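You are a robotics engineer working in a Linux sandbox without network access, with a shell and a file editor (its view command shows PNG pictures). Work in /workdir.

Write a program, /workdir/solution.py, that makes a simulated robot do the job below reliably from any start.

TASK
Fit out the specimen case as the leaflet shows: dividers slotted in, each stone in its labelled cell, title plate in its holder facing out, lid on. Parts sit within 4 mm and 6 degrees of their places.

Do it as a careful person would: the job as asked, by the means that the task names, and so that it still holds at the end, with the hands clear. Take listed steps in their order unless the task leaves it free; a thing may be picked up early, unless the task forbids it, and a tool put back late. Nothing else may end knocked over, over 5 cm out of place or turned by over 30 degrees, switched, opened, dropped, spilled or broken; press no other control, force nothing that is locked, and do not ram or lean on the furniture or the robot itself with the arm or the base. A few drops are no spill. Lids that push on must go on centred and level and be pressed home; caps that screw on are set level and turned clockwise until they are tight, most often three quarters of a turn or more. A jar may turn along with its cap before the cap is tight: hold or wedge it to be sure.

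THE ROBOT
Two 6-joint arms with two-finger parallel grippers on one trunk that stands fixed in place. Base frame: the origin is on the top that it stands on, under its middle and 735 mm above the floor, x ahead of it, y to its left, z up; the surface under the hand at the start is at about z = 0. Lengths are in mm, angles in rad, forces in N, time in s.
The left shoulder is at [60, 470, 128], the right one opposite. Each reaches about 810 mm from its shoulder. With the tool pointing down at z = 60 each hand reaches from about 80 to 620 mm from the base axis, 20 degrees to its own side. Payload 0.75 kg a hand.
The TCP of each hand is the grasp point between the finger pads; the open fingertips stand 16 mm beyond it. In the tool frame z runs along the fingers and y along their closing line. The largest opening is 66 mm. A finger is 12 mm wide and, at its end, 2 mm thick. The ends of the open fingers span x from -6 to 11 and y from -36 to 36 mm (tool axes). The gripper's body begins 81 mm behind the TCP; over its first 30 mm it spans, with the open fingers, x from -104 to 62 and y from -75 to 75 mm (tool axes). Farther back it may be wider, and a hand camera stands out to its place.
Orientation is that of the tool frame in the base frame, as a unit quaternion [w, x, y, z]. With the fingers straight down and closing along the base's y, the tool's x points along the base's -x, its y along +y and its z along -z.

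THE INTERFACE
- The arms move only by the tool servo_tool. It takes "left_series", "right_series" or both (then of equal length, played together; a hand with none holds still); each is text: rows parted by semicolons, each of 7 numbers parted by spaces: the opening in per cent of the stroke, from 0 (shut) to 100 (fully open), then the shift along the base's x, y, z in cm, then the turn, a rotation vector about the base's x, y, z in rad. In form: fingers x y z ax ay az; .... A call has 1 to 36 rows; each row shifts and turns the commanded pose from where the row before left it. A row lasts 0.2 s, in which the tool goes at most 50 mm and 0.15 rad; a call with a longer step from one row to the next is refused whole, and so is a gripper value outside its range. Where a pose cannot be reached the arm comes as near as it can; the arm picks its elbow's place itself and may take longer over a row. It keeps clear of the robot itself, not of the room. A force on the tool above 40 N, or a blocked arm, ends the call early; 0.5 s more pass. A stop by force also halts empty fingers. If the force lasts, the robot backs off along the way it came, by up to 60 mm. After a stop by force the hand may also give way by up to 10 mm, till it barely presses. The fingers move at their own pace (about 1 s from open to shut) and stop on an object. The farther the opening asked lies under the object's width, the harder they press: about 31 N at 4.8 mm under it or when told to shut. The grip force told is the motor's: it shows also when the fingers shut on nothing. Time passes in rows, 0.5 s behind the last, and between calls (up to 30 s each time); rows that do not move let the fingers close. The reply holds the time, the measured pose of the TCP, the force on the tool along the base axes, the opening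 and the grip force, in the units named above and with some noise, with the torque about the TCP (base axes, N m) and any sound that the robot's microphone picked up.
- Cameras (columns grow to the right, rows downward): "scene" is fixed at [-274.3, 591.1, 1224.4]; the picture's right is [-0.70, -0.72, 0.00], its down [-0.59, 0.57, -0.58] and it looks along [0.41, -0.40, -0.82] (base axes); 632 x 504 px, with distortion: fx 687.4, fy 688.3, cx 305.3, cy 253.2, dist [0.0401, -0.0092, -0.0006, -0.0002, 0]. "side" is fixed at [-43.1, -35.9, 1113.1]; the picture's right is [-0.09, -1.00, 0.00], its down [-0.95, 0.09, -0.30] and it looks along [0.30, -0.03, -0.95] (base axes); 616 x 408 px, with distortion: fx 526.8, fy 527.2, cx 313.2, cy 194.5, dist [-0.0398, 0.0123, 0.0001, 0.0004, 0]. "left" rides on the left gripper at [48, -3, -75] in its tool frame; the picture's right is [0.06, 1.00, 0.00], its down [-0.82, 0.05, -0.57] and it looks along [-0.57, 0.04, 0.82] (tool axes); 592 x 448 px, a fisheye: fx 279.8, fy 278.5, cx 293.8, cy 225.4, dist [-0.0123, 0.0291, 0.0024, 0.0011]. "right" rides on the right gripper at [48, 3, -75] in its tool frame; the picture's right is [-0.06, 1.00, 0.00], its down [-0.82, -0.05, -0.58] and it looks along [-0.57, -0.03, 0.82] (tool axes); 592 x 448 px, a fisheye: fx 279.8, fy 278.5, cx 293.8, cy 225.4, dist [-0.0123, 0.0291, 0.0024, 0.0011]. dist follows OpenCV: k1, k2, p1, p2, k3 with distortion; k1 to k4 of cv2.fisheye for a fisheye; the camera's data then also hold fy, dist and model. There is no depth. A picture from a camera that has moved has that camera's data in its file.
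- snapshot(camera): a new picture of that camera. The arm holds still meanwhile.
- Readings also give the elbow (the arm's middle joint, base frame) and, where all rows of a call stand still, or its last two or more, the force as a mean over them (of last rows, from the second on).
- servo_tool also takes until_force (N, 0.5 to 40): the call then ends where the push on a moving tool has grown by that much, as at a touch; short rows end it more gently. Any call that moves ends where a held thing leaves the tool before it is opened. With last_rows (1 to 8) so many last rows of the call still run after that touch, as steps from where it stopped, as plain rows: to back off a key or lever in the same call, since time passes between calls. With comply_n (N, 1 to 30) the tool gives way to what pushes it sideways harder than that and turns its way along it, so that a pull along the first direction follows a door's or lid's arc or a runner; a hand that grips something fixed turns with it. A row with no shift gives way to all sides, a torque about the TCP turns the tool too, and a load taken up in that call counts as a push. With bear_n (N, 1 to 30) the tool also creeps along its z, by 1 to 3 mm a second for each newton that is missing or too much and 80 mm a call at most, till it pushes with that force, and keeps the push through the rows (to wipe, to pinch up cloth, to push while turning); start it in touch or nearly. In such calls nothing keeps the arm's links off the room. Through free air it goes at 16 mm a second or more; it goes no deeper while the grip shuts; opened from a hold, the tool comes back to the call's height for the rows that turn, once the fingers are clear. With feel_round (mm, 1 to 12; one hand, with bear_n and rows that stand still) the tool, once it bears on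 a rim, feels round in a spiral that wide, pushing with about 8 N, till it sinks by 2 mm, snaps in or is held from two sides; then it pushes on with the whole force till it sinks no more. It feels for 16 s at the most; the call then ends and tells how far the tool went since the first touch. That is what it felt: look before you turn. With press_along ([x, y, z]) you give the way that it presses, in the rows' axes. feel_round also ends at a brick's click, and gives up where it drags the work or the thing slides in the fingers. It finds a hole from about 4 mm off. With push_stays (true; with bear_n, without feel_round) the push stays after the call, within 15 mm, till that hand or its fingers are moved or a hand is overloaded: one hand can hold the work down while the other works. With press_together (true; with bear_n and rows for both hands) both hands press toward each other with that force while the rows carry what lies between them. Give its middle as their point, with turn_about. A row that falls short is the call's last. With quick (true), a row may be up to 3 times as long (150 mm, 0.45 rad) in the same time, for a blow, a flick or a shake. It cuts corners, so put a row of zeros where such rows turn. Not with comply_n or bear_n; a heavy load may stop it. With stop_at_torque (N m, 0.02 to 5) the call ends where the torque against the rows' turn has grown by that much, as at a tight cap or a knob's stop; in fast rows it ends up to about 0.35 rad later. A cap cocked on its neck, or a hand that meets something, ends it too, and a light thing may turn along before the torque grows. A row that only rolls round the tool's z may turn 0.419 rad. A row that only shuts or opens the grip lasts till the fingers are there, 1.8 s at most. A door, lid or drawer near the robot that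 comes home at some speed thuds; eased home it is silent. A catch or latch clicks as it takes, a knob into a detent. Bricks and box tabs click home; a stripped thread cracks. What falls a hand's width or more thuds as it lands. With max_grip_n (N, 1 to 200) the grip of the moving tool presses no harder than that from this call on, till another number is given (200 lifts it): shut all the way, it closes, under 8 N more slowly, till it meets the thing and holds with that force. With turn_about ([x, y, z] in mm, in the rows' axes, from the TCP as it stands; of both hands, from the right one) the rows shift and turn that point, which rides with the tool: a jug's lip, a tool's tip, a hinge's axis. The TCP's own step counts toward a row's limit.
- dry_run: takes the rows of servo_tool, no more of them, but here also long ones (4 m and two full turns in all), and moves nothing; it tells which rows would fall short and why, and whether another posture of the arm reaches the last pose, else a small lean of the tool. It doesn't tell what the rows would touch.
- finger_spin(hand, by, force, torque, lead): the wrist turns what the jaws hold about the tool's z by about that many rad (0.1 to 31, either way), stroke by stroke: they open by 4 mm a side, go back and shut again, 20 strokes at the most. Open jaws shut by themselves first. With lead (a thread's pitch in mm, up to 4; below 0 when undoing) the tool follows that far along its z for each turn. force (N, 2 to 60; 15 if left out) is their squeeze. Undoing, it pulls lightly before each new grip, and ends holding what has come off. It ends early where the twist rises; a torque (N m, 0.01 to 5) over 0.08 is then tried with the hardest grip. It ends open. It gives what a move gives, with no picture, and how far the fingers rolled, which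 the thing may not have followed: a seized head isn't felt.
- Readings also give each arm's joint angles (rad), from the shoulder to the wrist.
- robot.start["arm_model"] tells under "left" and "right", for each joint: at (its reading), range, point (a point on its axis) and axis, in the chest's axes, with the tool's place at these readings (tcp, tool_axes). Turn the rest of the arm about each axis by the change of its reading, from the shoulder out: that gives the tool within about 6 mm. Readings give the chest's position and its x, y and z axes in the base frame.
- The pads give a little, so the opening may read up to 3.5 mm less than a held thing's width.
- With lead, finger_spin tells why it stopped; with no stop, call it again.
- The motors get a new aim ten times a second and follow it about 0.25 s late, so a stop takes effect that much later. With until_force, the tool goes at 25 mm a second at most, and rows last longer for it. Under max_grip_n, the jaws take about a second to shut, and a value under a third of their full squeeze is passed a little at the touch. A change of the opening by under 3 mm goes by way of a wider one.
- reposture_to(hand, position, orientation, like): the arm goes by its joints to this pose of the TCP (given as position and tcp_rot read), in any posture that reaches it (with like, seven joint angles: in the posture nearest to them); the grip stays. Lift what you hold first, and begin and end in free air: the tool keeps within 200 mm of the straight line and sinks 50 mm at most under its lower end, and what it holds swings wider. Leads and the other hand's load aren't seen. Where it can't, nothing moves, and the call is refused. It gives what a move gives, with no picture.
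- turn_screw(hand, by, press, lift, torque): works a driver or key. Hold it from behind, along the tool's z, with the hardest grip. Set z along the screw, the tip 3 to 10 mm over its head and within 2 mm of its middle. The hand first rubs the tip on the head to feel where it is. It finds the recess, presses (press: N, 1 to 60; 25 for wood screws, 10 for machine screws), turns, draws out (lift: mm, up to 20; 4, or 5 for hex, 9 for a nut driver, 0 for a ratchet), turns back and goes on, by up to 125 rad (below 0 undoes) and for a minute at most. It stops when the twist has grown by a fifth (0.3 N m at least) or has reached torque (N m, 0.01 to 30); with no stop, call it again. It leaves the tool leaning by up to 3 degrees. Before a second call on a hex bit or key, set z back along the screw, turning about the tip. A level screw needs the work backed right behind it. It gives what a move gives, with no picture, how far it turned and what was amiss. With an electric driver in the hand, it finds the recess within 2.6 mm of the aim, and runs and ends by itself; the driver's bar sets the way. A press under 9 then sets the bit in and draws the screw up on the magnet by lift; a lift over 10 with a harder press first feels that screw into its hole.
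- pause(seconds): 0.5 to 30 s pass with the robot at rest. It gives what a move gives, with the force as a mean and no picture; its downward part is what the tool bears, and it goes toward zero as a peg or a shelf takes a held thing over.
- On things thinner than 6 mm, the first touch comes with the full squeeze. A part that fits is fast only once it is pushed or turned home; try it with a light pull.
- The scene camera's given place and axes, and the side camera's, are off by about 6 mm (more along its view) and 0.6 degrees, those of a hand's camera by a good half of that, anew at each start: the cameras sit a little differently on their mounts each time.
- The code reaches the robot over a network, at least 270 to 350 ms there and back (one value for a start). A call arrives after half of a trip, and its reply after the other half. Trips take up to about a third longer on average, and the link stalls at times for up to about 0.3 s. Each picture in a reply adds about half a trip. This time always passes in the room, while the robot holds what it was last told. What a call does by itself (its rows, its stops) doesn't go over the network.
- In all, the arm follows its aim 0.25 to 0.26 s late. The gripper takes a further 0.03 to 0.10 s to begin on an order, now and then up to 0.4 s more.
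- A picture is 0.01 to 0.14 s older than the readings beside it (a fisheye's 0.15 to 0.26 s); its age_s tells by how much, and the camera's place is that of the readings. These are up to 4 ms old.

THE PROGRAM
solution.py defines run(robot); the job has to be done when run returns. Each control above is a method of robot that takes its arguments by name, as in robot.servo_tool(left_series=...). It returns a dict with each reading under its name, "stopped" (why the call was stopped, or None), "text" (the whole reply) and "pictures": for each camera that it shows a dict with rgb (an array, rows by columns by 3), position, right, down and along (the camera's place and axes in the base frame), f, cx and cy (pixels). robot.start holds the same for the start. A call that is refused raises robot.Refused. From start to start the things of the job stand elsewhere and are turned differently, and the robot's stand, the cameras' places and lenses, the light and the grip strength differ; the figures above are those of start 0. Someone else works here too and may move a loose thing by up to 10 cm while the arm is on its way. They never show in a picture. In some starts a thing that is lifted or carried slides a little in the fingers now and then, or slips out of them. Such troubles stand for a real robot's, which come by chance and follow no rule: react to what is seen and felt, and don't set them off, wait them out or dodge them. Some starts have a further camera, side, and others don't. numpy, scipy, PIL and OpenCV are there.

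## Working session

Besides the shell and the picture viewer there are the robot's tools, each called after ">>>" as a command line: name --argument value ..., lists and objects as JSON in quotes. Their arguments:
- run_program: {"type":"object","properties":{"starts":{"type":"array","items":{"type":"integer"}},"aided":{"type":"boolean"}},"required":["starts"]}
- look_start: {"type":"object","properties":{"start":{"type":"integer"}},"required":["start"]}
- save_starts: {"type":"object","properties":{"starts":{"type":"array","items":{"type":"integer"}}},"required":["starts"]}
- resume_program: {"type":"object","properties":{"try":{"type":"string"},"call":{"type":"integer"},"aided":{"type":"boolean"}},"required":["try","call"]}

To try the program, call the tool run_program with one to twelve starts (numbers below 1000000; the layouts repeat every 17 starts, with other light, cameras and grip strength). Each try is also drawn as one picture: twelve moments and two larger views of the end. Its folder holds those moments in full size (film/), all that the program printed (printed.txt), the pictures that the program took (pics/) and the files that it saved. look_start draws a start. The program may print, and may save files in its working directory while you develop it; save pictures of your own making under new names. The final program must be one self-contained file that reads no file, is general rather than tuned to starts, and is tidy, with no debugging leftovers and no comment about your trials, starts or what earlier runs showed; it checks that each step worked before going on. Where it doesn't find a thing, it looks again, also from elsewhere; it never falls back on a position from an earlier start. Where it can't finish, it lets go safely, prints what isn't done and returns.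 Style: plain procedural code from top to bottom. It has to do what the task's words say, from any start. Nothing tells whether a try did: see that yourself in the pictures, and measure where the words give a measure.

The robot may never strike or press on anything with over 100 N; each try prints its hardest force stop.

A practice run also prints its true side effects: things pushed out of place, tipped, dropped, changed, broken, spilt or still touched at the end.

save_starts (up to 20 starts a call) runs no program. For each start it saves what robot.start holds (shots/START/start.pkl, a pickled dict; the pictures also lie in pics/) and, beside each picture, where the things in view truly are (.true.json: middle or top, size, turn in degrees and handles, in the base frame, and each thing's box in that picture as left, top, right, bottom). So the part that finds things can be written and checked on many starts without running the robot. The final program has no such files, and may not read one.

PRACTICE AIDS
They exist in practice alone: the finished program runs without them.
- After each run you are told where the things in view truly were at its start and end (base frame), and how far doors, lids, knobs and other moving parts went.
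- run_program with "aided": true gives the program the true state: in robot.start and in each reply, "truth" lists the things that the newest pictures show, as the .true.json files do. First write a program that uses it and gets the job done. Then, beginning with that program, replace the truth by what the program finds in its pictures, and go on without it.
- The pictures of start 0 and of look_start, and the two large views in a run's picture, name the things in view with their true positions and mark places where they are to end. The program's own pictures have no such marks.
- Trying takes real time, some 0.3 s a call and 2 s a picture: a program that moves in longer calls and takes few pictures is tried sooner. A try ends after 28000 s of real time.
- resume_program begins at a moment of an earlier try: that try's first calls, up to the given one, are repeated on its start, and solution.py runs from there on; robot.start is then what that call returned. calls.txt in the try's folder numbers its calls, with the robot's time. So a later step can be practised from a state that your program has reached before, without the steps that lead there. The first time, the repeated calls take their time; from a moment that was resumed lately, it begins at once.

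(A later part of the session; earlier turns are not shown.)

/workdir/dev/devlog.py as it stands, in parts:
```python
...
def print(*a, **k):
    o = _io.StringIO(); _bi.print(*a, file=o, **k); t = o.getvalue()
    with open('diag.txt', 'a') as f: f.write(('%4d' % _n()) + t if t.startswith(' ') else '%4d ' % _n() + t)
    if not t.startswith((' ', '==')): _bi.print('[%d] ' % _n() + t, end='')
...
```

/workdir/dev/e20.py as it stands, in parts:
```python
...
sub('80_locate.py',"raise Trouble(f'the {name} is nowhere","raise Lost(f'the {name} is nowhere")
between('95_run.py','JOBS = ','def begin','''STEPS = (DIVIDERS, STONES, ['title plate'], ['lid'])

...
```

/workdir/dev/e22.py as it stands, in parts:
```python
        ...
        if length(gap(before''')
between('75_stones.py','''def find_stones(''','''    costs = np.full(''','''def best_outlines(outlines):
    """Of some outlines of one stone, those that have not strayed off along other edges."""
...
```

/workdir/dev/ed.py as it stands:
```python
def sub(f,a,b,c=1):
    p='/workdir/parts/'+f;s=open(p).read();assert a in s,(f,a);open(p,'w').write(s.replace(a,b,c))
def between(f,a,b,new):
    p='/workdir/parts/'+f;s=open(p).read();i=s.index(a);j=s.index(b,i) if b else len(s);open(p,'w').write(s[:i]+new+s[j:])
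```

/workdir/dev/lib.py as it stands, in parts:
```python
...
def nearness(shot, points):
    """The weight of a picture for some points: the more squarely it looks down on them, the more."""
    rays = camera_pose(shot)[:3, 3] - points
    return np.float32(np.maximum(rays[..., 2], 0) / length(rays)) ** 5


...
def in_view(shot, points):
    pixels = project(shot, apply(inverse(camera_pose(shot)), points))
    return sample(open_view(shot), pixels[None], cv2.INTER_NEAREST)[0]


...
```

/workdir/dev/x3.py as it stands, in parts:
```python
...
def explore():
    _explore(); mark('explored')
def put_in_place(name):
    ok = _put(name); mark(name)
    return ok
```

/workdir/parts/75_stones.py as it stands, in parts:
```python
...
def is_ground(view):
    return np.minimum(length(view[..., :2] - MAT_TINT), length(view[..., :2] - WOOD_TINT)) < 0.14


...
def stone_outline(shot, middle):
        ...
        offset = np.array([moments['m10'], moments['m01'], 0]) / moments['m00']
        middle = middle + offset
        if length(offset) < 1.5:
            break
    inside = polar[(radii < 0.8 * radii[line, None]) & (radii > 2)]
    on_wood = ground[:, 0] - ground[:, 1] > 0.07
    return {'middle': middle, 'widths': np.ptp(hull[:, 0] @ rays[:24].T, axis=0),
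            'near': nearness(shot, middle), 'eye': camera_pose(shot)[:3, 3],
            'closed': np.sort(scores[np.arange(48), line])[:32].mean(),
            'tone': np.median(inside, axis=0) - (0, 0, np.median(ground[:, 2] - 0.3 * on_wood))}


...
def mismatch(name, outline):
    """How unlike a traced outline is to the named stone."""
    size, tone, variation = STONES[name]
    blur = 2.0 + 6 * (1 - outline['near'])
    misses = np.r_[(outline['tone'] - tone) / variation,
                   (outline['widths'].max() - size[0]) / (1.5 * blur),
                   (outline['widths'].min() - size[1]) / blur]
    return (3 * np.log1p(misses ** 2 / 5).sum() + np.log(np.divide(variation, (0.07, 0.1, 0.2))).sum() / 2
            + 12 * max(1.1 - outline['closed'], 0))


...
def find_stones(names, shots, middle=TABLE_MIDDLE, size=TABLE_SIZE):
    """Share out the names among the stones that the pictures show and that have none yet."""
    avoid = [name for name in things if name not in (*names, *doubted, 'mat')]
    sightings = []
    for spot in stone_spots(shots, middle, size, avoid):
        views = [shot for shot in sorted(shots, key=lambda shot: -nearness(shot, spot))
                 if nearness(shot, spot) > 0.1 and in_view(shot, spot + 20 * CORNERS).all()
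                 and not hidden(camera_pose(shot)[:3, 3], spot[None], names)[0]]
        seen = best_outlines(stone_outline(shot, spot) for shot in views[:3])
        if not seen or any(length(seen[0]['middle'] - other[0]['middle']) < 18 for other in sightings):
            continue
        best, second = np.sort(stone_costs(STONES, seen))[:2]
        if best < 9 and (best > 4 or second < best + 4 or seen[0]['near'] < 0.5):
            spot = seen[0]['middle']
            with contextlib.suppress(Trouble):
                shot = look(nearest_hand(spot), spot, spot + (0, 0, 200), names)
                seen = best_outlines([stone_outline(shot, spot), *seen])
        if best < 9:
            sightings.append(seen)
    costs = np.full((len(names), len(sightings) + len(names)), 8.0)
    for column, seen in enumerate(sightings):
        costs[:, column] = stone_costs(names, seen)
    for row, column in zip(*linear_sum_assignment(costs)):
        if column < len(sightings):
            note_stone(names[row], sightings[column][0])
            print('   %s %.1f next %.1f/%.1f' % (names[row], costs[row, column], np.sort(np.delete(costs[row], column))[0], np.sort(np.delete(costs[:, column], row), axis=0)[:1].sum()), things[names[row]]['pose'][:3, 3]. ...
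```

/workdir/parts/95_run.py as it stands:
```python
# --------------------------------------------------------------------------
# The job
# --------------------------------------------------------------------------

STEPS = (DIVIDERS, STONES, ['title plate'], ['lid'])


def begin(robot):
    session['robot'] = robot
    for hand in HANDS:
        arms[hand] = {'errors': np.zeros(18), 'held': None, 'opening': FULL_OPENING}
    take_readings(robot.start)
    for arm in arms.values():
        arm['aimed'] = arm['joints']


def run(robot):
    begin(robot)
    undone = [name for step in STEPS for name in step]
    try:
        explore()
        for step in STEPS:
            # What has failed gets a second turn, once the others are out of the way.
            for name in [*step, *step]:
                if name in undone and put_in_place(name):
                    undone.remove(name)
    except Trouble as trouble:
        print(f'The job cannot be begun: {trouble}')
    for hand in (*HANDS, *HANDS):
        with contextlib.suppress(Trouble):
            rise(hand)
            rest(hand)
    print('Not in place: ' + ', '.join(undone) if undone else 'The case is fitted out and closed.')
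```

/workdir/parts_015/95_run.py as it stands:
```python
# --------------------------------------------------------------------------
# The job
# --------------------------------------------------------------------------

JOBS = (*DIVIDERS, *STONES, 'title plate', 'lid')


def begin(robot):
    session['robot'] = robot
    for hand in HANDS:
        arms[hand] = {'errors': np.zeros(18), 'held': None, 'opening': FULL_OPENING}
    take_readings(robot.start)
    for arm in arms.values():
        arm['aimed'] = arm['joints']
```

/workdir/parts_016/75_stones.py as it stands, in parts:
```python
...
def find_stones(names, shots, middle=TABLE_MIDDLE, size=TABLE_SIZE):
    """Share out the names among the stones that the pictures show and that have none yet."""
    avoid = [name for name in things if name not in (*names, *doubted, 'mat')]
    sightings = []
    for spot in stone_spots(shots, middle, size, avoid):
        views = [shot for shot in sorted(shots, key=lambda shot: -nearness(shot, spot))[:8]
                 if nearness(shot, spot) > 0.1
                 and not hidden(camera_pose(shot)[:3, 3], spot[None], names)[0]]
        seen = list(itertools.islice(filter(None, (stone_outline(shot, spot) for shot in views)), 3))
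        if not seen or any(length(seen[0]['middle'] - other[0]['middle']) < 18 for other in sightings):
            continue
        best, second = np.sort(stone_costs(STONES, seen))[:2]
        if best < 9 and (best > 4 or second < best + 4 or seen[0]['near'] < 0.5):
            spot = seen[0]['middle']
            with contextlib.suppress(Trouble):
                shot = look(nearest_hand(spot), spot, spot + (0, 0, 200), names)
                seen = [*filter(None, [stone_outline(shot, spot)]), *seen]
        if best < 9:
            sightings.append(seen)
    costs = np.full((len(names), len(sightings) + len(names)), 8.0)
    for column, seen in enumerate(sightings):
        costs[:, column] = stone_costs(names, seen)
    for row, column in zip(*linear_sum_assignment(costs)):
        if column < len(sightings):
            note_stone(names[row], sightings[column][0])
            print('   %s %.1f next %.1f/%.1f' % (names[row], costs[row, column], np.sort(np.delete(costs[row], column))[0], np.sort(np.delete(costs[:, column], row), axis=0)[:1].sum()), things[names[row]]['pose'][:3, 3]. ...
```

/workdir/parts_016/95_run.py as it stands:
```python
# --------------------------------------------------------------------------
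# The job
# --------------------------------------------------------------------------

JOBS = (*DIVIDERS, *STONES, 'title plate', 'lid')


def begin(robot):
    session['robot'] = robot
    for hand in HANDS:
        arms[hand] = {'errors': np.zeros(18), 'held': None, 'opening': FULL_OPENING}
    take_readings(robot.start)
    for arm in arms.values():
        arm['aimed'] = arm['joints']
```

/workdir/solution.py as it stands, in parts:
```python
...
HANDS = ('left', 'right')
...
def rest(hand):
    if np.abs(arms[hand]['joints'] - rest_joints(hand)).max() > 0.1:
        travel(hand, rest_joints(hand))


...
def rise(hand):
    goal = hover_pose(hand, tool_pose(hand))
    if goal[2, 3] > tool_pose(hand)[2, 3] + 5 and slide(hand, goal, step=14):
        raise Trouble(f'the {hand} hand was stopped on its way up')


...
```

```bash
cd /workdir/dev; cat k15.py; cat k16.py; cat rl.py; cat mock.py | head -120
```

```text
from k13 import *
import inspect
src=inspect.getsource(lib.stone_outline)
a=src.index("        change = polar");b=src.index("        unlike = cv2.blur")
new='''        grounds = [ground[:, None], *ground[is_ground(ground)][::4]]
        change = np.array([polar - other for other in grounds])
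        change /= np.where(change > 0, (0.12, 0.12, 0.2), (0.12, 0.12, 0.45))
        unlike = (change ** 2).sum(axis=-1).min(axis=0)
'''
s2=(src[:a]+new+src[b:]).replace("'near':","'free': is_ground(ground).mean(), 'near':")
s1=src.replace("'near':","'free': is_ground(ground).mean(), 'near':")
ns=dict(vars(lib));exec({'1':s1,'2':s2}[sys.argv[1]],ns)
np.set_printoptions(precision=3)
R=collect(ns['stone_outline']);pickle.dump(R,open('/tmp/k15_%s.pkl'%sys.argv[1],'wb'));report(R)
t=np.array([r['o']['free'] for r in R if r['nm']]);j=np.array([r['o']['free'] for r in R if not r['nm'] and min(mismatch(k,r['o']) for k in STONES)<6])
print(np.percentile(t,(0,.5,1,2,5,10,25)),np.percentile(j,(10,25,50,75,90,100)))
e=np.array([length((r['o']['middle']-r['P'])[:2]) for r in R if r['kind']=='conf']);print(np.percentile(e,(50,90,97)))
from k13 import *
R=pickle.load(open('/tmp/k15_1.pkl','rb'));N=list(STONES)
SQ=dict.fromkeys(N,(.028,.011));SQ.update({'pyrite':(.064,.014),'sea urchin':(.007,.007),'ammonite':(.007,.007),'quartz crystal':(.038,.011)})
def m1(k,o,sq=1,fr=1):
    blur=(2+6*(1-o['near']))/3
    return mismatch(k,o)+sq*3*np.log1p(((square(o)-SQ[k][0])/.01/blur)**2/5)+fr*15*max(.75-o['free'],0)
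def ev(m,filt,use_close=True,lim=8):
    out=[];junkmin=[];tmax=[]
    for run in dict.fromkeys(r['run'] for r in R):
        S=[]
        for rank in range(50):
            rs=[r for r in R if r['run']==run and r['rank']==rank]
            seen=[r['o'] for r in rs if r['kind']=='close'][:use_close]+[r['o'] for r in rs if r['kind']=='far'][:3]
            if not seen or any(length(seen[0]['middle']-s[1][0]['middle'])<18 for s in S): continue
            c=np.array([[m(k,o) for k in N] for o in seen]);w=np.array([o['near']/length(o['eye']-o['middle'])**3 for o in seen])
            if filt: w=w*np.exp(-(c.min(1)-c.min())/filt)
            c=np.average(c,0,w)
            if c.min()<9: S.append((rs[0]['nm'],seen,c))
        C=np.c_[np.array([s[2] for s in S]).T,np.full((12,12),float(lim))]
        a,b=linear_sum_assignment(C);tot=C[a,b].sum()
        for i,j in zip(a,b):
            C2=C.copy();C2[i,j]=99;x,y=linear_sum_assignment(C2);mg=C2[x,y].sum()-tot
            ok=j<len(S) and S[j][0]==N[i]
            out.append((mg if ok else -mg-.01,run[-3:],N[i],C[i,j]))
        junkmin+=[s[2].min() for s in S if not s[0]]
    out.sort();print(' ',[(round(float(o[0]),1),o[1],o[2][:6]) for o in out[:7]],'true max',np.sort([o[3] for o in out])[-4:].round(1),'junk',np.sort(junkmin)[:4].round(1),(np.array(junkmin)<8).sum())
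for name,m in (('orig',mismatch),('sq',lambda k,o:m1(k,o,1,0)),('sq+free',m1)):
    for filt in (0,4):
        for cl in (1,0):
            print(name,filt,cl,end='');ev(m,filt,cl)
c=np.array([[mismatch(r['nm'],r['o']),m1(r['nm'],r['o'])] for r in R if r['kind']=='conf']);print(np.sort(c,0)[-8:].T)
"""offline access to a run's log"""
import pickle,glob,os,copy,time,json,numpy as np,cv2,u,lib
from lib import *
np.set_printoptions(suppress=True,linewidth=220,precision=2)
def rundir(r,s=None): return sorted(glob.glob(f'/workdir/runs/{r:03d}_start{"*" if s is None else s}'))[0]
def runs(*rs): return [d for r in rs for d in sorted(glob.glob(f'/workdir/runs/{r:03d}_start*'),key=lambda d:int(d.split('start')[-1]))]
def load(d): 
    L=pickle.load(open(d+'/log.pkl','rb'));L['dir']=d;L['files']=sorted((f for f in glob.glob(d+'/pics/*t.png') if not os.path.basename(f).startswith('000_')),key=lambda f:int(os.path.basename(f).split('_')[0]));assert len(L['files'])>=len(L['shots']);return L
def restore(st):
    st=copy.deepcopy(st)
    for k,v in (('arms',arms),('things',things),('session',session)): v.clear();v.update(st[k])
    doubted.clear();doubted.update(st.get('doubted',()));rests[:]=st.get('rests',[]);failed_grasps[:]=st.get('failed',[])
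def getshot(L,i):
    s=dict(L['shots'][i][0]);s.pop('open',None);s.setdefault('correction',np.eye(4));s['rgb']=cv2.imread(L['files'][i])[...,::-1].copy();return s
def shot_at(L,call): return [i for i,(s,_) in enumerate(L['shots']) if s['call']==call][0]
def at(L,name): restore([m for m in L['marks'] if m[0]==name][0][2])
def draw(shot,items,k=1,gam=.7):
    im=(255*(shot['rgb']/255.)**gam).astype(np.uint8)
    if k!=1: im=cv2.resize(im,None,fx=k,fy=k,interpolation=cv2.INTER_CUBIC)
    cam=camera_pose(shot)
    for shape,pose,col in items:
        e=shape['edges'];ok=~behind(apply(inverse(pose),cam[:3,3]),e[:,:3],shape['screens'],.3)
        for a,b in zip(*[(project(shot,apply(inverse(cam)@pose,e[ok,:3]+s*e[ok,3:6]*.7))+.5)*k-.5 for s in (-1,1)]):
            cv2.line(im,np.int32(a*16).tolist(),np.int32(b*16).tolist(),col,1,cv2.LINE_AA,4)
    return im
def rel(a,b): return gap(np.eye(4),inverse(a)@b)*[1,1,1,57.3,57.3,57.3]
def vec(T): return rel(np.eye(4),T)
def readings(L,c):
    take_readings(L['calls'][c-1][2])
"""ideal arms, perfect perception: exercises planning and travel"""
from rl import *
import sys,io,contextlib,traceback
N=dict(calls=0,rows=0,pics=0);LOOKS=[];NOTE=[]
def m_follow(hand,path,boost=1,**o):
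    a=arms[hand];a['joints']=a['aimed']=np.array(path[-1]);N['calls']+=1+len(path)//33;N['rows']+=len(path)+3
    g=base_gap(hand,np.array(path),hand_balls(a['opening'] or a['width'])).min()
    if g<15: NOTE.append('base %.0f'%g)
    if not a['held']: a['width']=a['opening']
    if a['held']: things[a['held']]['pose']=tool_pose(hand)@a['in_hand']
def m_open(hand,o):
    a=arms[hand];a['opening']=min(o,66);N['calls']+=1;n=CUR[1];a['width']=a['opening'] if o else float(grip_widths(n,inverse(things[n]['pose'])@tool_pose(hand)))-.7
    if not o: NOTE.append('%s%s'%(hand[0],np.round(np.r_[(inverse(things[n]['pose'])@tool_pose(hand)@[3,0,16,1])[0],np.degrees(np.arccos(-tool_pose(hand)[2,2]))]).astype(int)))
def m_ink():
    p=things['title plate']['pose'];s=side_view(nearest_hand(p[:3,3]),'title plate',p);NOTE.append('eye%s'%apply(inverse(p),camera_pose(s)[:3,3]).round());return .2
lib.title_ink=m_ink
JOBS=[n for s in STEPS for n in s]
def m_photo(hand):
    N['pics']+=1;s=dict(BASE[hand]);s['joints']=arms[hand]['joints'];s['arms']={n:(a['joints'],a['width']) for n,a in arms.items()};return s
def m_fit(shape,pose,shots,spread,skip=(),tries=0):
    t=trace(shots[0],shape,pose,np.full(6,1e-4),skip);n=0 if t is None else len(t['points'])
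    LOOKS.append(('%s:%d'%([k for k,v in (('C',CASE),('L',LID),('P',PLATE),('D',shape)) if v is shape or len(v['edges'])==len(shape['edges'])][0],n)));return pose,.8
def m_outline(shot,m,*a,**k):
    o=dict(closed=1.5,middle=m,eye=camera_pose(shot)[:3,3],near=.9,widths=np.hypot(STONES[CUR[1]][0][0]*np.cos(np.arange(24)*np.pi/24-heading(things[CUR[1]]['pose'])),STONES[CUR[1]][0][1]*np.sin(np.arange(24)*np.pi/24-heading(things[CUR[1]]['pose']))),tone=np.array(STONES[CUR[1]][1]));return o
def m_seat(name,shot):
    things[name]['pose']=in_case(seat(name))
    if shot and name in ('lid','title plate'): NOTE.append('eye%s'%apply(inverse(things[name]['pose']),camera_pose(shot)[:3,3]).round())
CUR=[0,None]
lib.follow,lib.set_opening,lib.photograph,lib.fit,lib.stone_outline,lib.sight_seat=m_follow,m_open,m_photo,m_fit,m_outline,m_seat
L=load(runs(7)[0]);BASE={h:getshot(L,i) for h,i in (('left',0),('right',8))}
def layout(k):
    if k in (0,1,2,4,5,7,8):
        T,A=pickle.load(open(runs(7)[k]+'/things.pkl','rb'));things.clear();things.update(T);arms.update(A);doubted.clear()
    else: at(load(rundir(11 if k==10 else 12,k)),'explored')
    for n in things:
        if n in SHAPES: things[n]['shape']=SHAPES[n]
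    if 'shelf' not in things: note('shelf', things['mat']['pose'] @ turn('z', np.pi * (things['mat']['pose'][0, 0] < 0)))
    rests.clear();failed_grasps.clear()
    for n in filter(is_known,STRIPS): note_rest(n)
    for h in HANDS: arms[h]['aimed']=arms[h]['joints']
def play(jobs=JOBS,verbose=False):
    for k in N: N[k]=0
    t=time.time()
    for name in jobs:
        if name not in things: print('  missing',name);continue
        CUR[:]=0,name;o=io.StringIO();LOOKS.clear();NOTE.clear();c=N['calls']
        with contextlib.redirect_stdout(o): ok=put_in_place(name)
        bad=[l for l in o.getvalue().splitlines() if not l.startswith(' ')]
        if verbose or name in ('lid','title plate') or bad or not ok or any(int(l[2:])<14 for l in LOOKS) or any('base' in n for n in NOTE): print('  %-21s'%name,ok,N['calls']-c,*LOOKS,*NOTE,*dict.fromkeys(bad))
        if not ok:
            for a in arms.values(): a['held']=None
            m_seat(name,0);things[name]['seat']=seat(name)
    print('  ',N,round(time.time()-t),flush=True)
if __name__=='__main__':
  for k in sys.argv[1:]:
    print('layout',k);layout(int(k));play(verbose=len(sys.argv)<3)
```

```bash
cd /workdir/dev; cp ../parts_016/75_stones.py ../parts/75_stones.py
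cat > e23.py <<'EOF'
from ed import *
sub('75_stones.py',"""            'closed': np.sort(scores[np.arange(48), line])[:32].mean(),
""","""            'closed': np.sort(scores[np.arange(48), line])[:32].mean(),
            'free': is_ground(ground).mean(),
""")
sub('75_stones.py',"""            + 12 * max(1.1 - outline['closed'], 0))""","""            + 12 * max(1.1 - outline['closed'], 0) + np.interp(outline['free'], (0.5, 0.75), (3, 0)))""")
sub('75_stones.py',"""-nearness(shot, spot))[:8]
                 if nearness(shot, spot) > 0.1
""","""-nearness(shot, spot))
                 if nearness(shot, spot) > 0.1 and in_view(shot, spot[None])[0]
""")
EOF
python e23.py; sed -i "s/o=dict(closed=1.5,/o=dict(closed=1.5,free=1,/" mock.py; python build.py lib
export OMP_NUM_THREADS=1; (timeout 560 python c21.py 12 > /tmp/c12.txt 2>&1 &) ; timeout 560 python c21.py 16 > /tmp/c16.txt 2>&1; sleep 5; cat /tmp/c12.txt /tmp/c16.txt | cut -c1-330
```

```text
/workdir/runs/012_start3 ValueError('matmul: Input operand 1 does not have enough dimensions (has 0, gufunc core with signature (n?,k),(k,m?)->(n?,m?) requires 1)')
s/012_start6 ['calibration 22 [10, 11] 2', 'find leaflet 0.69 [521.  29.  -0.] 3'] looks 6 6 missing []
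    moved {'leaflet': 478} derr [np.float64(0.02), np.float64(0.03)] ['pyrite 3.4 next 3.6/7.2']
s/012_start9 ['calibration 22 [11, 11] 2', 'find leaflet 0.81 [579.  89.   1.] 2'] looks 4 4 missing []
    moved {} derr [np.float64(0.05), np.float64(0.07)] ['pyrite 5.0 next 3.4/4.8']
/012_start11 ['calibration 22 [11, 11] 2', 'find leaflet 0.85 [590.  56.   0.] 0'] looks 4 4 missing []
    moved {} derr [np.float64(0.09), np.float64(0.01)] ['pyrite 2.2 next 3.3/5.2']
/012_start12 ['calibration 22 [11, 11] 2', 'find leaflet 0.83 [572.  15.   1.] 2'] looks 4 4 missing []
    moved {} derr [np.float64(0.01), np.float64(0.04)] ['pyrite 4.7 next 4.2/5.5']
/012_start13 ['calibration 22 [11, 11] 2', 'find leaflet 0.82 [576.  60.   1.] 1'] looks 3 3 missing []
    moved {} derr [np.float64(0.05), np.float64(0.0)] ['pyrite 3.6 next 5.0/6.1']
/012_start14 ['calibration 22 [11, 11] 2', 'find leaflet 0.78 [584.  40.  -0.] -3'] looks 4 3 missing []
    moved {'sea urchin': 6} derr [np.float64(0.03), np.float64(0.03)] []
/012_start15 ['calibration 22 [11, 11] 2', 'find leaflet 0.82 [574. -62.   1.] -2'] looks 6 6 missing []
    moved {} derr [np.float64(0.03), np.float64(0.05)] ['pyrite 2.5 next 3.6/4.4']
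/012_start16 ['calibration 22 [11, 11] 2', 'find leaflet 0.77 [562.  14.   1.] 0'] looks 3 3 missing []
    moved {} derr [np.float64(0.06), np.float64(0.02)] ['pyrite 2.8 next 3.5/5.0']
016_start100 ['calibration 22 [11, 11] 2', 'find leaflet 0.68 [574. -62.  -0.] -2'] looks 5 5 missing []
    moved {} derr [np.float64(0.09), np.float64(0.14)] ['pyrite 2.4 next 3.6/3.2']
016_start101 ['calibration 22 [10, 11] 2', 'find leaflet 0.68 [562.  15.   1.] 0'] looks 3 3 missing []
    moved {} derr [np.float64(0.04), np.float64(0.1)] ['pyrite 2.5 next 3.5/4.7']
016_start102 ['calibration 22 [11, 11] 2', 'find leaflet 0.8 [563.  -2.   1.] 0'] looks 8 8 missing []
    moved {} derr [np.float64(0.05), np.float64(0.01)] ['pyrite 3.8 next 5.1/7.7']
016_start103 ['calibration 22 [11, 11] 2', 'find leaflet 0.81 [584.  12.   1.] 2'] looks 4 4 missing []
    moved {} derr [np.float64(0.03), np.float64(0.11)] []
016_start104 ['calibration 22 [11, 11] 2', 'find leaflet 0.83 [564.  84.   1.] 1'] looks 3 3 missing []
    moved {} derr [np.float64(0.08), np.float64(0.05)] ['pyrite 4.1 next 3.4/9.1']
016_start105 ['calibration 21 [10, 11] 2', 'find leaflet 0.75 [570. -83.   1.] -1'] looks 6 6 missing []
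    moved {} derr [np.float64(0.08), np.float64(0.01)] ['pyrite 5.0 next 3.6/7.8']
016_start106 ['calibration 22 [11, 11] 2', 'find leaflet 0.82 [570.  56.   0.] -3'] looks 5 5 missing []
    moved {} derr [np.float64(0.11), np.float64(0.05)] []
016_start107 ['calibration 22 [11, 11] 2', 'find leaflet 0.79 [574.  34.   1.] 1'] looks 2 0 missing []
016_start108 ['calibration 22 [11, 11] 2', 'find leaflet 0.71 [523.  28.   1.] 3'] looks 3 3 missing []
    moved {} derr [np.float64(0.08), np.float64(0.02)] ['pyrite 3.3 next 3.7/6.6']
016_start109 ['calibration 22 [11, 11] 2', 'find leaflet 0.76 [571.  46.   1.] 2'] looks 3 3 missing ['quartz crystal']
    moved {} derr [np.float64(0.02), np.float64(0.04)] []
```

```bash
cd /workdir/dev; export OMP_NUM_THREADS=1; (timeout 570 python mock.py 8 9 10 11 12 13 14 15 > /tmp/m1.txt 2>&1 &) ; timeout 570 python mock.py 16 0 1 2 4 5 6 7 > /tmp/m2.txt 2>&1; sleep 8; cat /tmp/m1.txt /tmp/m2.txt | cut -c1-260
```

```text
layout 8
  missing rose quartz
  title plate           True 13 P:28 C:63 C:119 P:20 P:20 C:45 C:34 C:99 P:19 P:19 eye[   0. -110.  103.] r[0 0] eye[ 25. -90. 120.]
  lid                   True 12 L:66 C:36 L:28 L:28 l[ 1 24] eye[-38.   1. 211.]
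   {'calls': 191, 'rows': 2195, 'pics': 74} 11
/workdir/dev/mock.py:13: RuntimeWarning: invalid value encountered in arccos
  if not o: NOTE.append('%s%s'%(hand[0],np.round(np.r_[(inverse(things[n]['pose'])@tool_pose(hand)@[3,0,16,1])[0],np.degrees(np.arccos(-tool_pose(hand)[2,2]))]).astype(int)))
/workdir/dev/mock.py:13: RuntimeWarning: invalid value encountered in cast
  if not o: NOTE.append('%s%s'%(hand[0],np.round(np.r_[(inverse(things[n]['pose'])@tool_pose(hand)@[3,0,16,1])[0],np.degrees(np.arccos(-tool_pose(hand)[2,2]))]).astype(int)))
layout 9
  title plate           True 14 P:29 C:68 C:123 P:23 P:23 C:45 C:43 C:105 P:20 P:20 eye[  2. -99. 120.] l[0 0] eye[-28. -97. 124.]
  lid                   True 10 L:86 C:57 L:54 L:54 l[0 0] eye[ -3.  -1. 223.]
   {'calls': 223, 'rows': 2500, 'pics': 80} 15
layout 10
  title plate           True 14 P:27 C:61 C:114 P:22 P:22 C:40 C:38 C:102 P:20 P:20 eye[  -0. -102.  128.] l[0 0] eye[-25. -90. 117.]
  lid                   True 10 L:87 C:58 L:49 L:49 l[0 0] eye[ -1.  -1. 212.]
   {'calls': 230, 'rows': 2654, 'pics': 81} 16
layout 11
  title plate           True 14 P:28 C:62 C:116 P:21 P:21 C:37 C:33 C:105 P:20 P:20 eye[  1. -99. 117.] l[0 0] eye[-25. -90. 120.]
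  lid                   True 10 L:84 C:56 L:45 L:45 l[0 0] eye[ -1.   1. 215.]
   {'calls': 239, 'rows': 2731, 'pics': 82} 19
layout 12
  amethyst              True 18 C:97 base 13 r[ 0 24] base 15 l[                   0 -9223372036854775808]
  pyrite                True 11 C:78 base 11 r[ 0 36] base 13
  title plate           True 14 P:27 C:68 C:110 P:21 P:21 C:40 C:39 C:100 P:18 P:18 eye[  1. -92. 123.] l[0 0] eye[-24. -94. 121.]
  lid                   True 10 L:81 C:59 L:44 L:44 l[0 0] eye[ -1.  -2. 217.]
   {'calls': 238, 'rows': 2688, 'pics': 82} 18
layout 13
  title plate           True 14 P:27 C:57 C:103 P:19 P:19 C:36 C:31 C:91 P:18 P:18 eye[ -2. -93. 121.] l[0 0] eye[-23. -87. 119.]
  lid                   True 10 L:79 C:46 L:40 L:40 l[0 0] eye[  1.   2. 212.]
   {'calls': 251, 'rows': 2871, 'pics': 83} 20
layout 14
  title plate           True 14 P:28 C:62 C:112 P:24 P:24 C:40 C:37 C:102 P:22 P:22 eye[  0. -97. 121.] l[0 0] eye[-26. -93. 121.]
  lid                   True 10 L:66 C:58 L:39 L:39 l[0 1] eye[ -2.  -1. 217.]
   {'calls': 241, 'rows': 2792, 'pics': 82} 19
layout 15
  title plate           True 13 P:29 C:63 C:102 P:19 P:19 C:53 C:39 C:90 P:17 P:17 eye[   3. -118.  103.] r[0 0] eye[ 29. -95. 122.]
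  lid                   True 12 L:66 C:28 L:29 L:29 l[ 1 24] eye[-35.   3. 217.]
   {'calls': 197, 'rows': 2187, 'pics': 77} 11
layout 16
  title plate           True 14 P:28 C:62 C:122 P:21 P:21 C:37 C:33 C:105 P:19 P:19 eye[   2. -102.  123.] l[0 0] eye[-24. -91. 120.]
  lid                   True 10 L:76 C:55 L:35 L:35 l[0 0] eye[ -1.   1. 215.]
   {'calls': 218, 'rows': 2521, 'pics': 80} 16
/workdir/dev/mock.py:13: RuntimeWarning: invalid value encountered in arccos
  if not o: NOTE.append('%s%s'%(hand[0],np.round(np.r_[(inverse(things[n]['pose'])@tool_pose(hand)@[3,0,16,1])[0],np.degrees(np.arccos(-tool_pose(hand)[2,2]))]).astype(int)))
/workdir/dev/mock.py:13: RuntimeWarning: invalid value encountered in cast
  if not o: NOTE.append('%s%s'%(hand[0],np.round(np.r_[(inverse(things[n]['pose'])@tool_pose(hand)@[3,0,16,1])[0],np.degrees(np.arccos(-tool_pose(hand)[2,2]))]).astype(int)))
layout 0
  missing sulphur
  title plate           True 15 P:27 C:61 C:110 P:19 P:19 C:40 C:26 C:99 P:17 P:17 eye[  -1. -104.   98.] r[0 0] eye[-24. -84. 115.]
  lid                   True 12 L:87 C:69 L:45 L:45 l[ 2 15] eye[-38.  -1. 203.]
   {'calls': 196, 'rows': 2285, 'pics': 75} 12
layout 1
  second short divider  True 12 D:36 C:89 C:156 D:25 D:36 D:36 D:25 D:19 D:13 C:145 D:38 D:38 C:148 D:29 D:29 r[ 0 30]
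  title plate           True 15 P:27 C:52 C:115 P:18 P:18 C:36 C:32 C:105 P:16 P:16 eye[  2. -98. 123.] l[0 0] eye[ 27. -89. 123.]
  lid                   True 10 L:65 C:49 L:33 L:33 l[0 0] eye[  4.   2. 216.]
   {'calls': 241, 'rows': 2746, 'pics': 82} 18
layout 2
  title plate           True 14 P:28 C:61 C:105 P:19 P:19 C:36 C:33 C:93 P:18 P:18 eye[ -2. -92. 115.] l[0 0] eye[-25. -90. 123.]
  lid                   True 10 L:81 C:50 L:42 L:42 l[0 0] eye[  0.   2. 217.]
   {'calls': 224, 'rows': 2563, 'pics': 80} 16
layout 4
  title plate           True 14 P:28 C:70 C:113 P:22 P:22 C:44 C:39 C:101 P:19 P:19 eye[  -4. -101.  124.] l[0 0] eye[-27. -96. 122.]
  lid                   True 10 L:88 C:57 L:54 L:54 l[0 0] eye[ -3.  -2. 220.]
   {'calls': 231, 'rows': 2634, 'pics': 81} 18
layout 5
  title plate           True 14 P:27 C:60 C:108 P:19 P:19 C:38 C:35 C:99 P:17 P:17 eye[  0. -95. 119.] l[0 0] eye[-22. -90. 119.]
  lid                   True 10 L:80 C:50 L:39 L:39 l[0 2] eye[  2.  -0. 213.]
   {'calls': 230, 'rows': 2623, 'pics': 81} 20
layout 6
  title plate           True 15 P:27 C:60 C:79 P:19 P:19 C:46 C:37 C:76 P:17 P:17 eye[ -3. -74. 134.] r[0 0] eye[  5. -95. 119.]
  lid                   True 11 L:67 C:42 L:27 L:27 l[0 0] eye[ -4.  35. 208.]
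   {'calls': 220, 'rows': 2511, 'pics': 79} 15
layout 7
  first short divider   True 19 D:65 D:37 D:37 C:148 C:117 D:23 D:40 D:30 D:23 D:14 D:13 C:114 D:51 D:51 C:114 D:41 D:41 r[23 30] l[-62   0]
  title plate           True 15 P:28 C:60 C:108 P:20 P:20 C:43 C:38 C:98 P:17 P:17 eye[  1. -92. 119.] l[0 0] eye[ 26. -91. 117.]
  lid                   True 10 L:79 C:60 L:39 L:39 l[0 1] eye[-33. -21. 209.]
   {'calls': 243, 'rows': 2808, 'pics': 82} 19
```

```bash
cd /workdir/dev; cat devlog.py x3.py; for d in ../runs/016_*; do echo $d $(wc -l < $d/calls.txt) $(tail -1 $d/calls.txt | cut -c1-60); done
```

```text
# ---- development wrapper ----
import pickle as _pk, copy as _cp, time as _tm, traceback as _tb
np.set_printoptions(suppress=True, linewidth=200, precision=2)
LOG = dict(calls=[], shots=[], marks=[], notes=[])
import builtins as _bi, io as _io
def print(*a, **k):
    o = _io.StringIO(); _bi.print(*a, file=o, **k); t = o.getvalue()
    with open('diag.txt', 'a') as f: f.write(('%4d' % _n()) + t if t.startswith(' ') else '%4d ' % _n() + t)
    if not t.startswith((' ', '==')): _bi.print('[%d] ' % _n() + t, end='')
class _Proxy:
    def __init__(s, r): s._r = r; s.start = r.start; s.Refused = r.Refused
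    def __getattr__(s, n):
        f = getattr(s._r, n)
        def call(**k):
            r = f(**k)
            LOG['calls'].append((n, k, {a: b for a, b in r.items() if a != 'pictures'}))
            if r.get('stopped'): print('   [%d] stopped: %s' % (_n(), r['stopped']))
            t = r.get('text', '')
            for line in t.splitlines():
                if any(w in line.lower() for w in ('reach', 'sound', 'heard', 'thud', 'click')): print('   [%d] %s' % (_n(), line[:200]))
            return r
        return call
_BASE = [0]
def _n(): return _BASE[0] + len(LOG['calls'])
def _state(): return _cp.deepcopy(dict(arms=arms, doubted=doubted, rests=rests, failed=failed_grasps, things={k: {a: b for a, b in v.items() if a != 'shots'} for k, v in things.items()}, session={k: v for k, v in session.items() if k not in ('robot', 'shots')}))
def mark(name): LOG['marks'].append((name, _n(), _state())); print('== [%d] %s  (cpu %.0f)' % (_n(), name, _tm.process_time())); _dump()
def _dump(): _pk.dump(LOG, open('log.pkl', 'wb'))
_photo = photograph
def photograph(hand):
    s = _photo(hand); s['call'] = _n()
    LOG['shots'].append(({k: v for k, v in s.items() if k != 'rgb'}, _state()))
    return s
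_run = run
def run(robot):
    LOG['start'] = {a: b for a, b in robot.start.items() if a != 'pictures'}
    try: _run(_Proxy(robot))
    except Exception: print(_tb.format_exc())
    finally: mark('end')
_explore, _put = explore, put_in_place
def explore():
    _explore(); mark('explored')
def put_in_place(name):
    ok = _put(name); mark(name)
    return ok
../runs/016_start100 451 451 1132.9 s servo_tool
../runs/016_start101 2043 2043 5461.6 s servo_tool
../runs/016_start102 474 474 1228.3 s servo_tool
../runs/016_start103 610 610 1668.8 s servo_tool
../runs/016_start104 683 683 1704.1 s servo_tool
../runs/016_start105 435 435 1095.1 s servo_tool
../runs/016_start106 526 526 1378.5 s servo_tool
../runs/016_start107 231 231 594.1 s servo_tool
../runs/016_start108 477 477 1201.6 s servo_tool
../runs/016_start109 633 633 1675.6 s servo_tool
```

```bash
cd /workdir/dev; cat > e24.py <<'EOF'
from ed import *
between('95_run.py',"def run(robot):",None,'''def run(robot):
    begin(robot)
    undone, failures = [name for step in STEPS for name in step], 0
    try:
        explore()
        for step in STEPS:
            # What has failed gets a second turn, once the others are out of the way.
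            for name in [*step, *step]:
                if name not in undone or failures > MOST_FAILURES:
                    continue
                if put_in_place(name):
                    undone.remove(name)
                else:
                    failures += 1
    except Trouble as trouble:
        print(f'The job cannot be begun: {trouble}')
    for hand in (*HANDS, *HANDS):
        with contextlib.suppress(Trouble):
            rise(hand)
            rest(hand)
    print('Not in place: ' + ', '.join(undone) if undone else 'The case is fitted out and closed.')
''')
sub('95_run.py',"""['lid'])
""","""['lid'])
MOST_FAILURES = 4
""")
EOF
python e24.py; python build.py x3.py devlog.py; python -c "import ast;ast.parse(open('/workdir/solution.py').read())"
```

```text
(no output)
```

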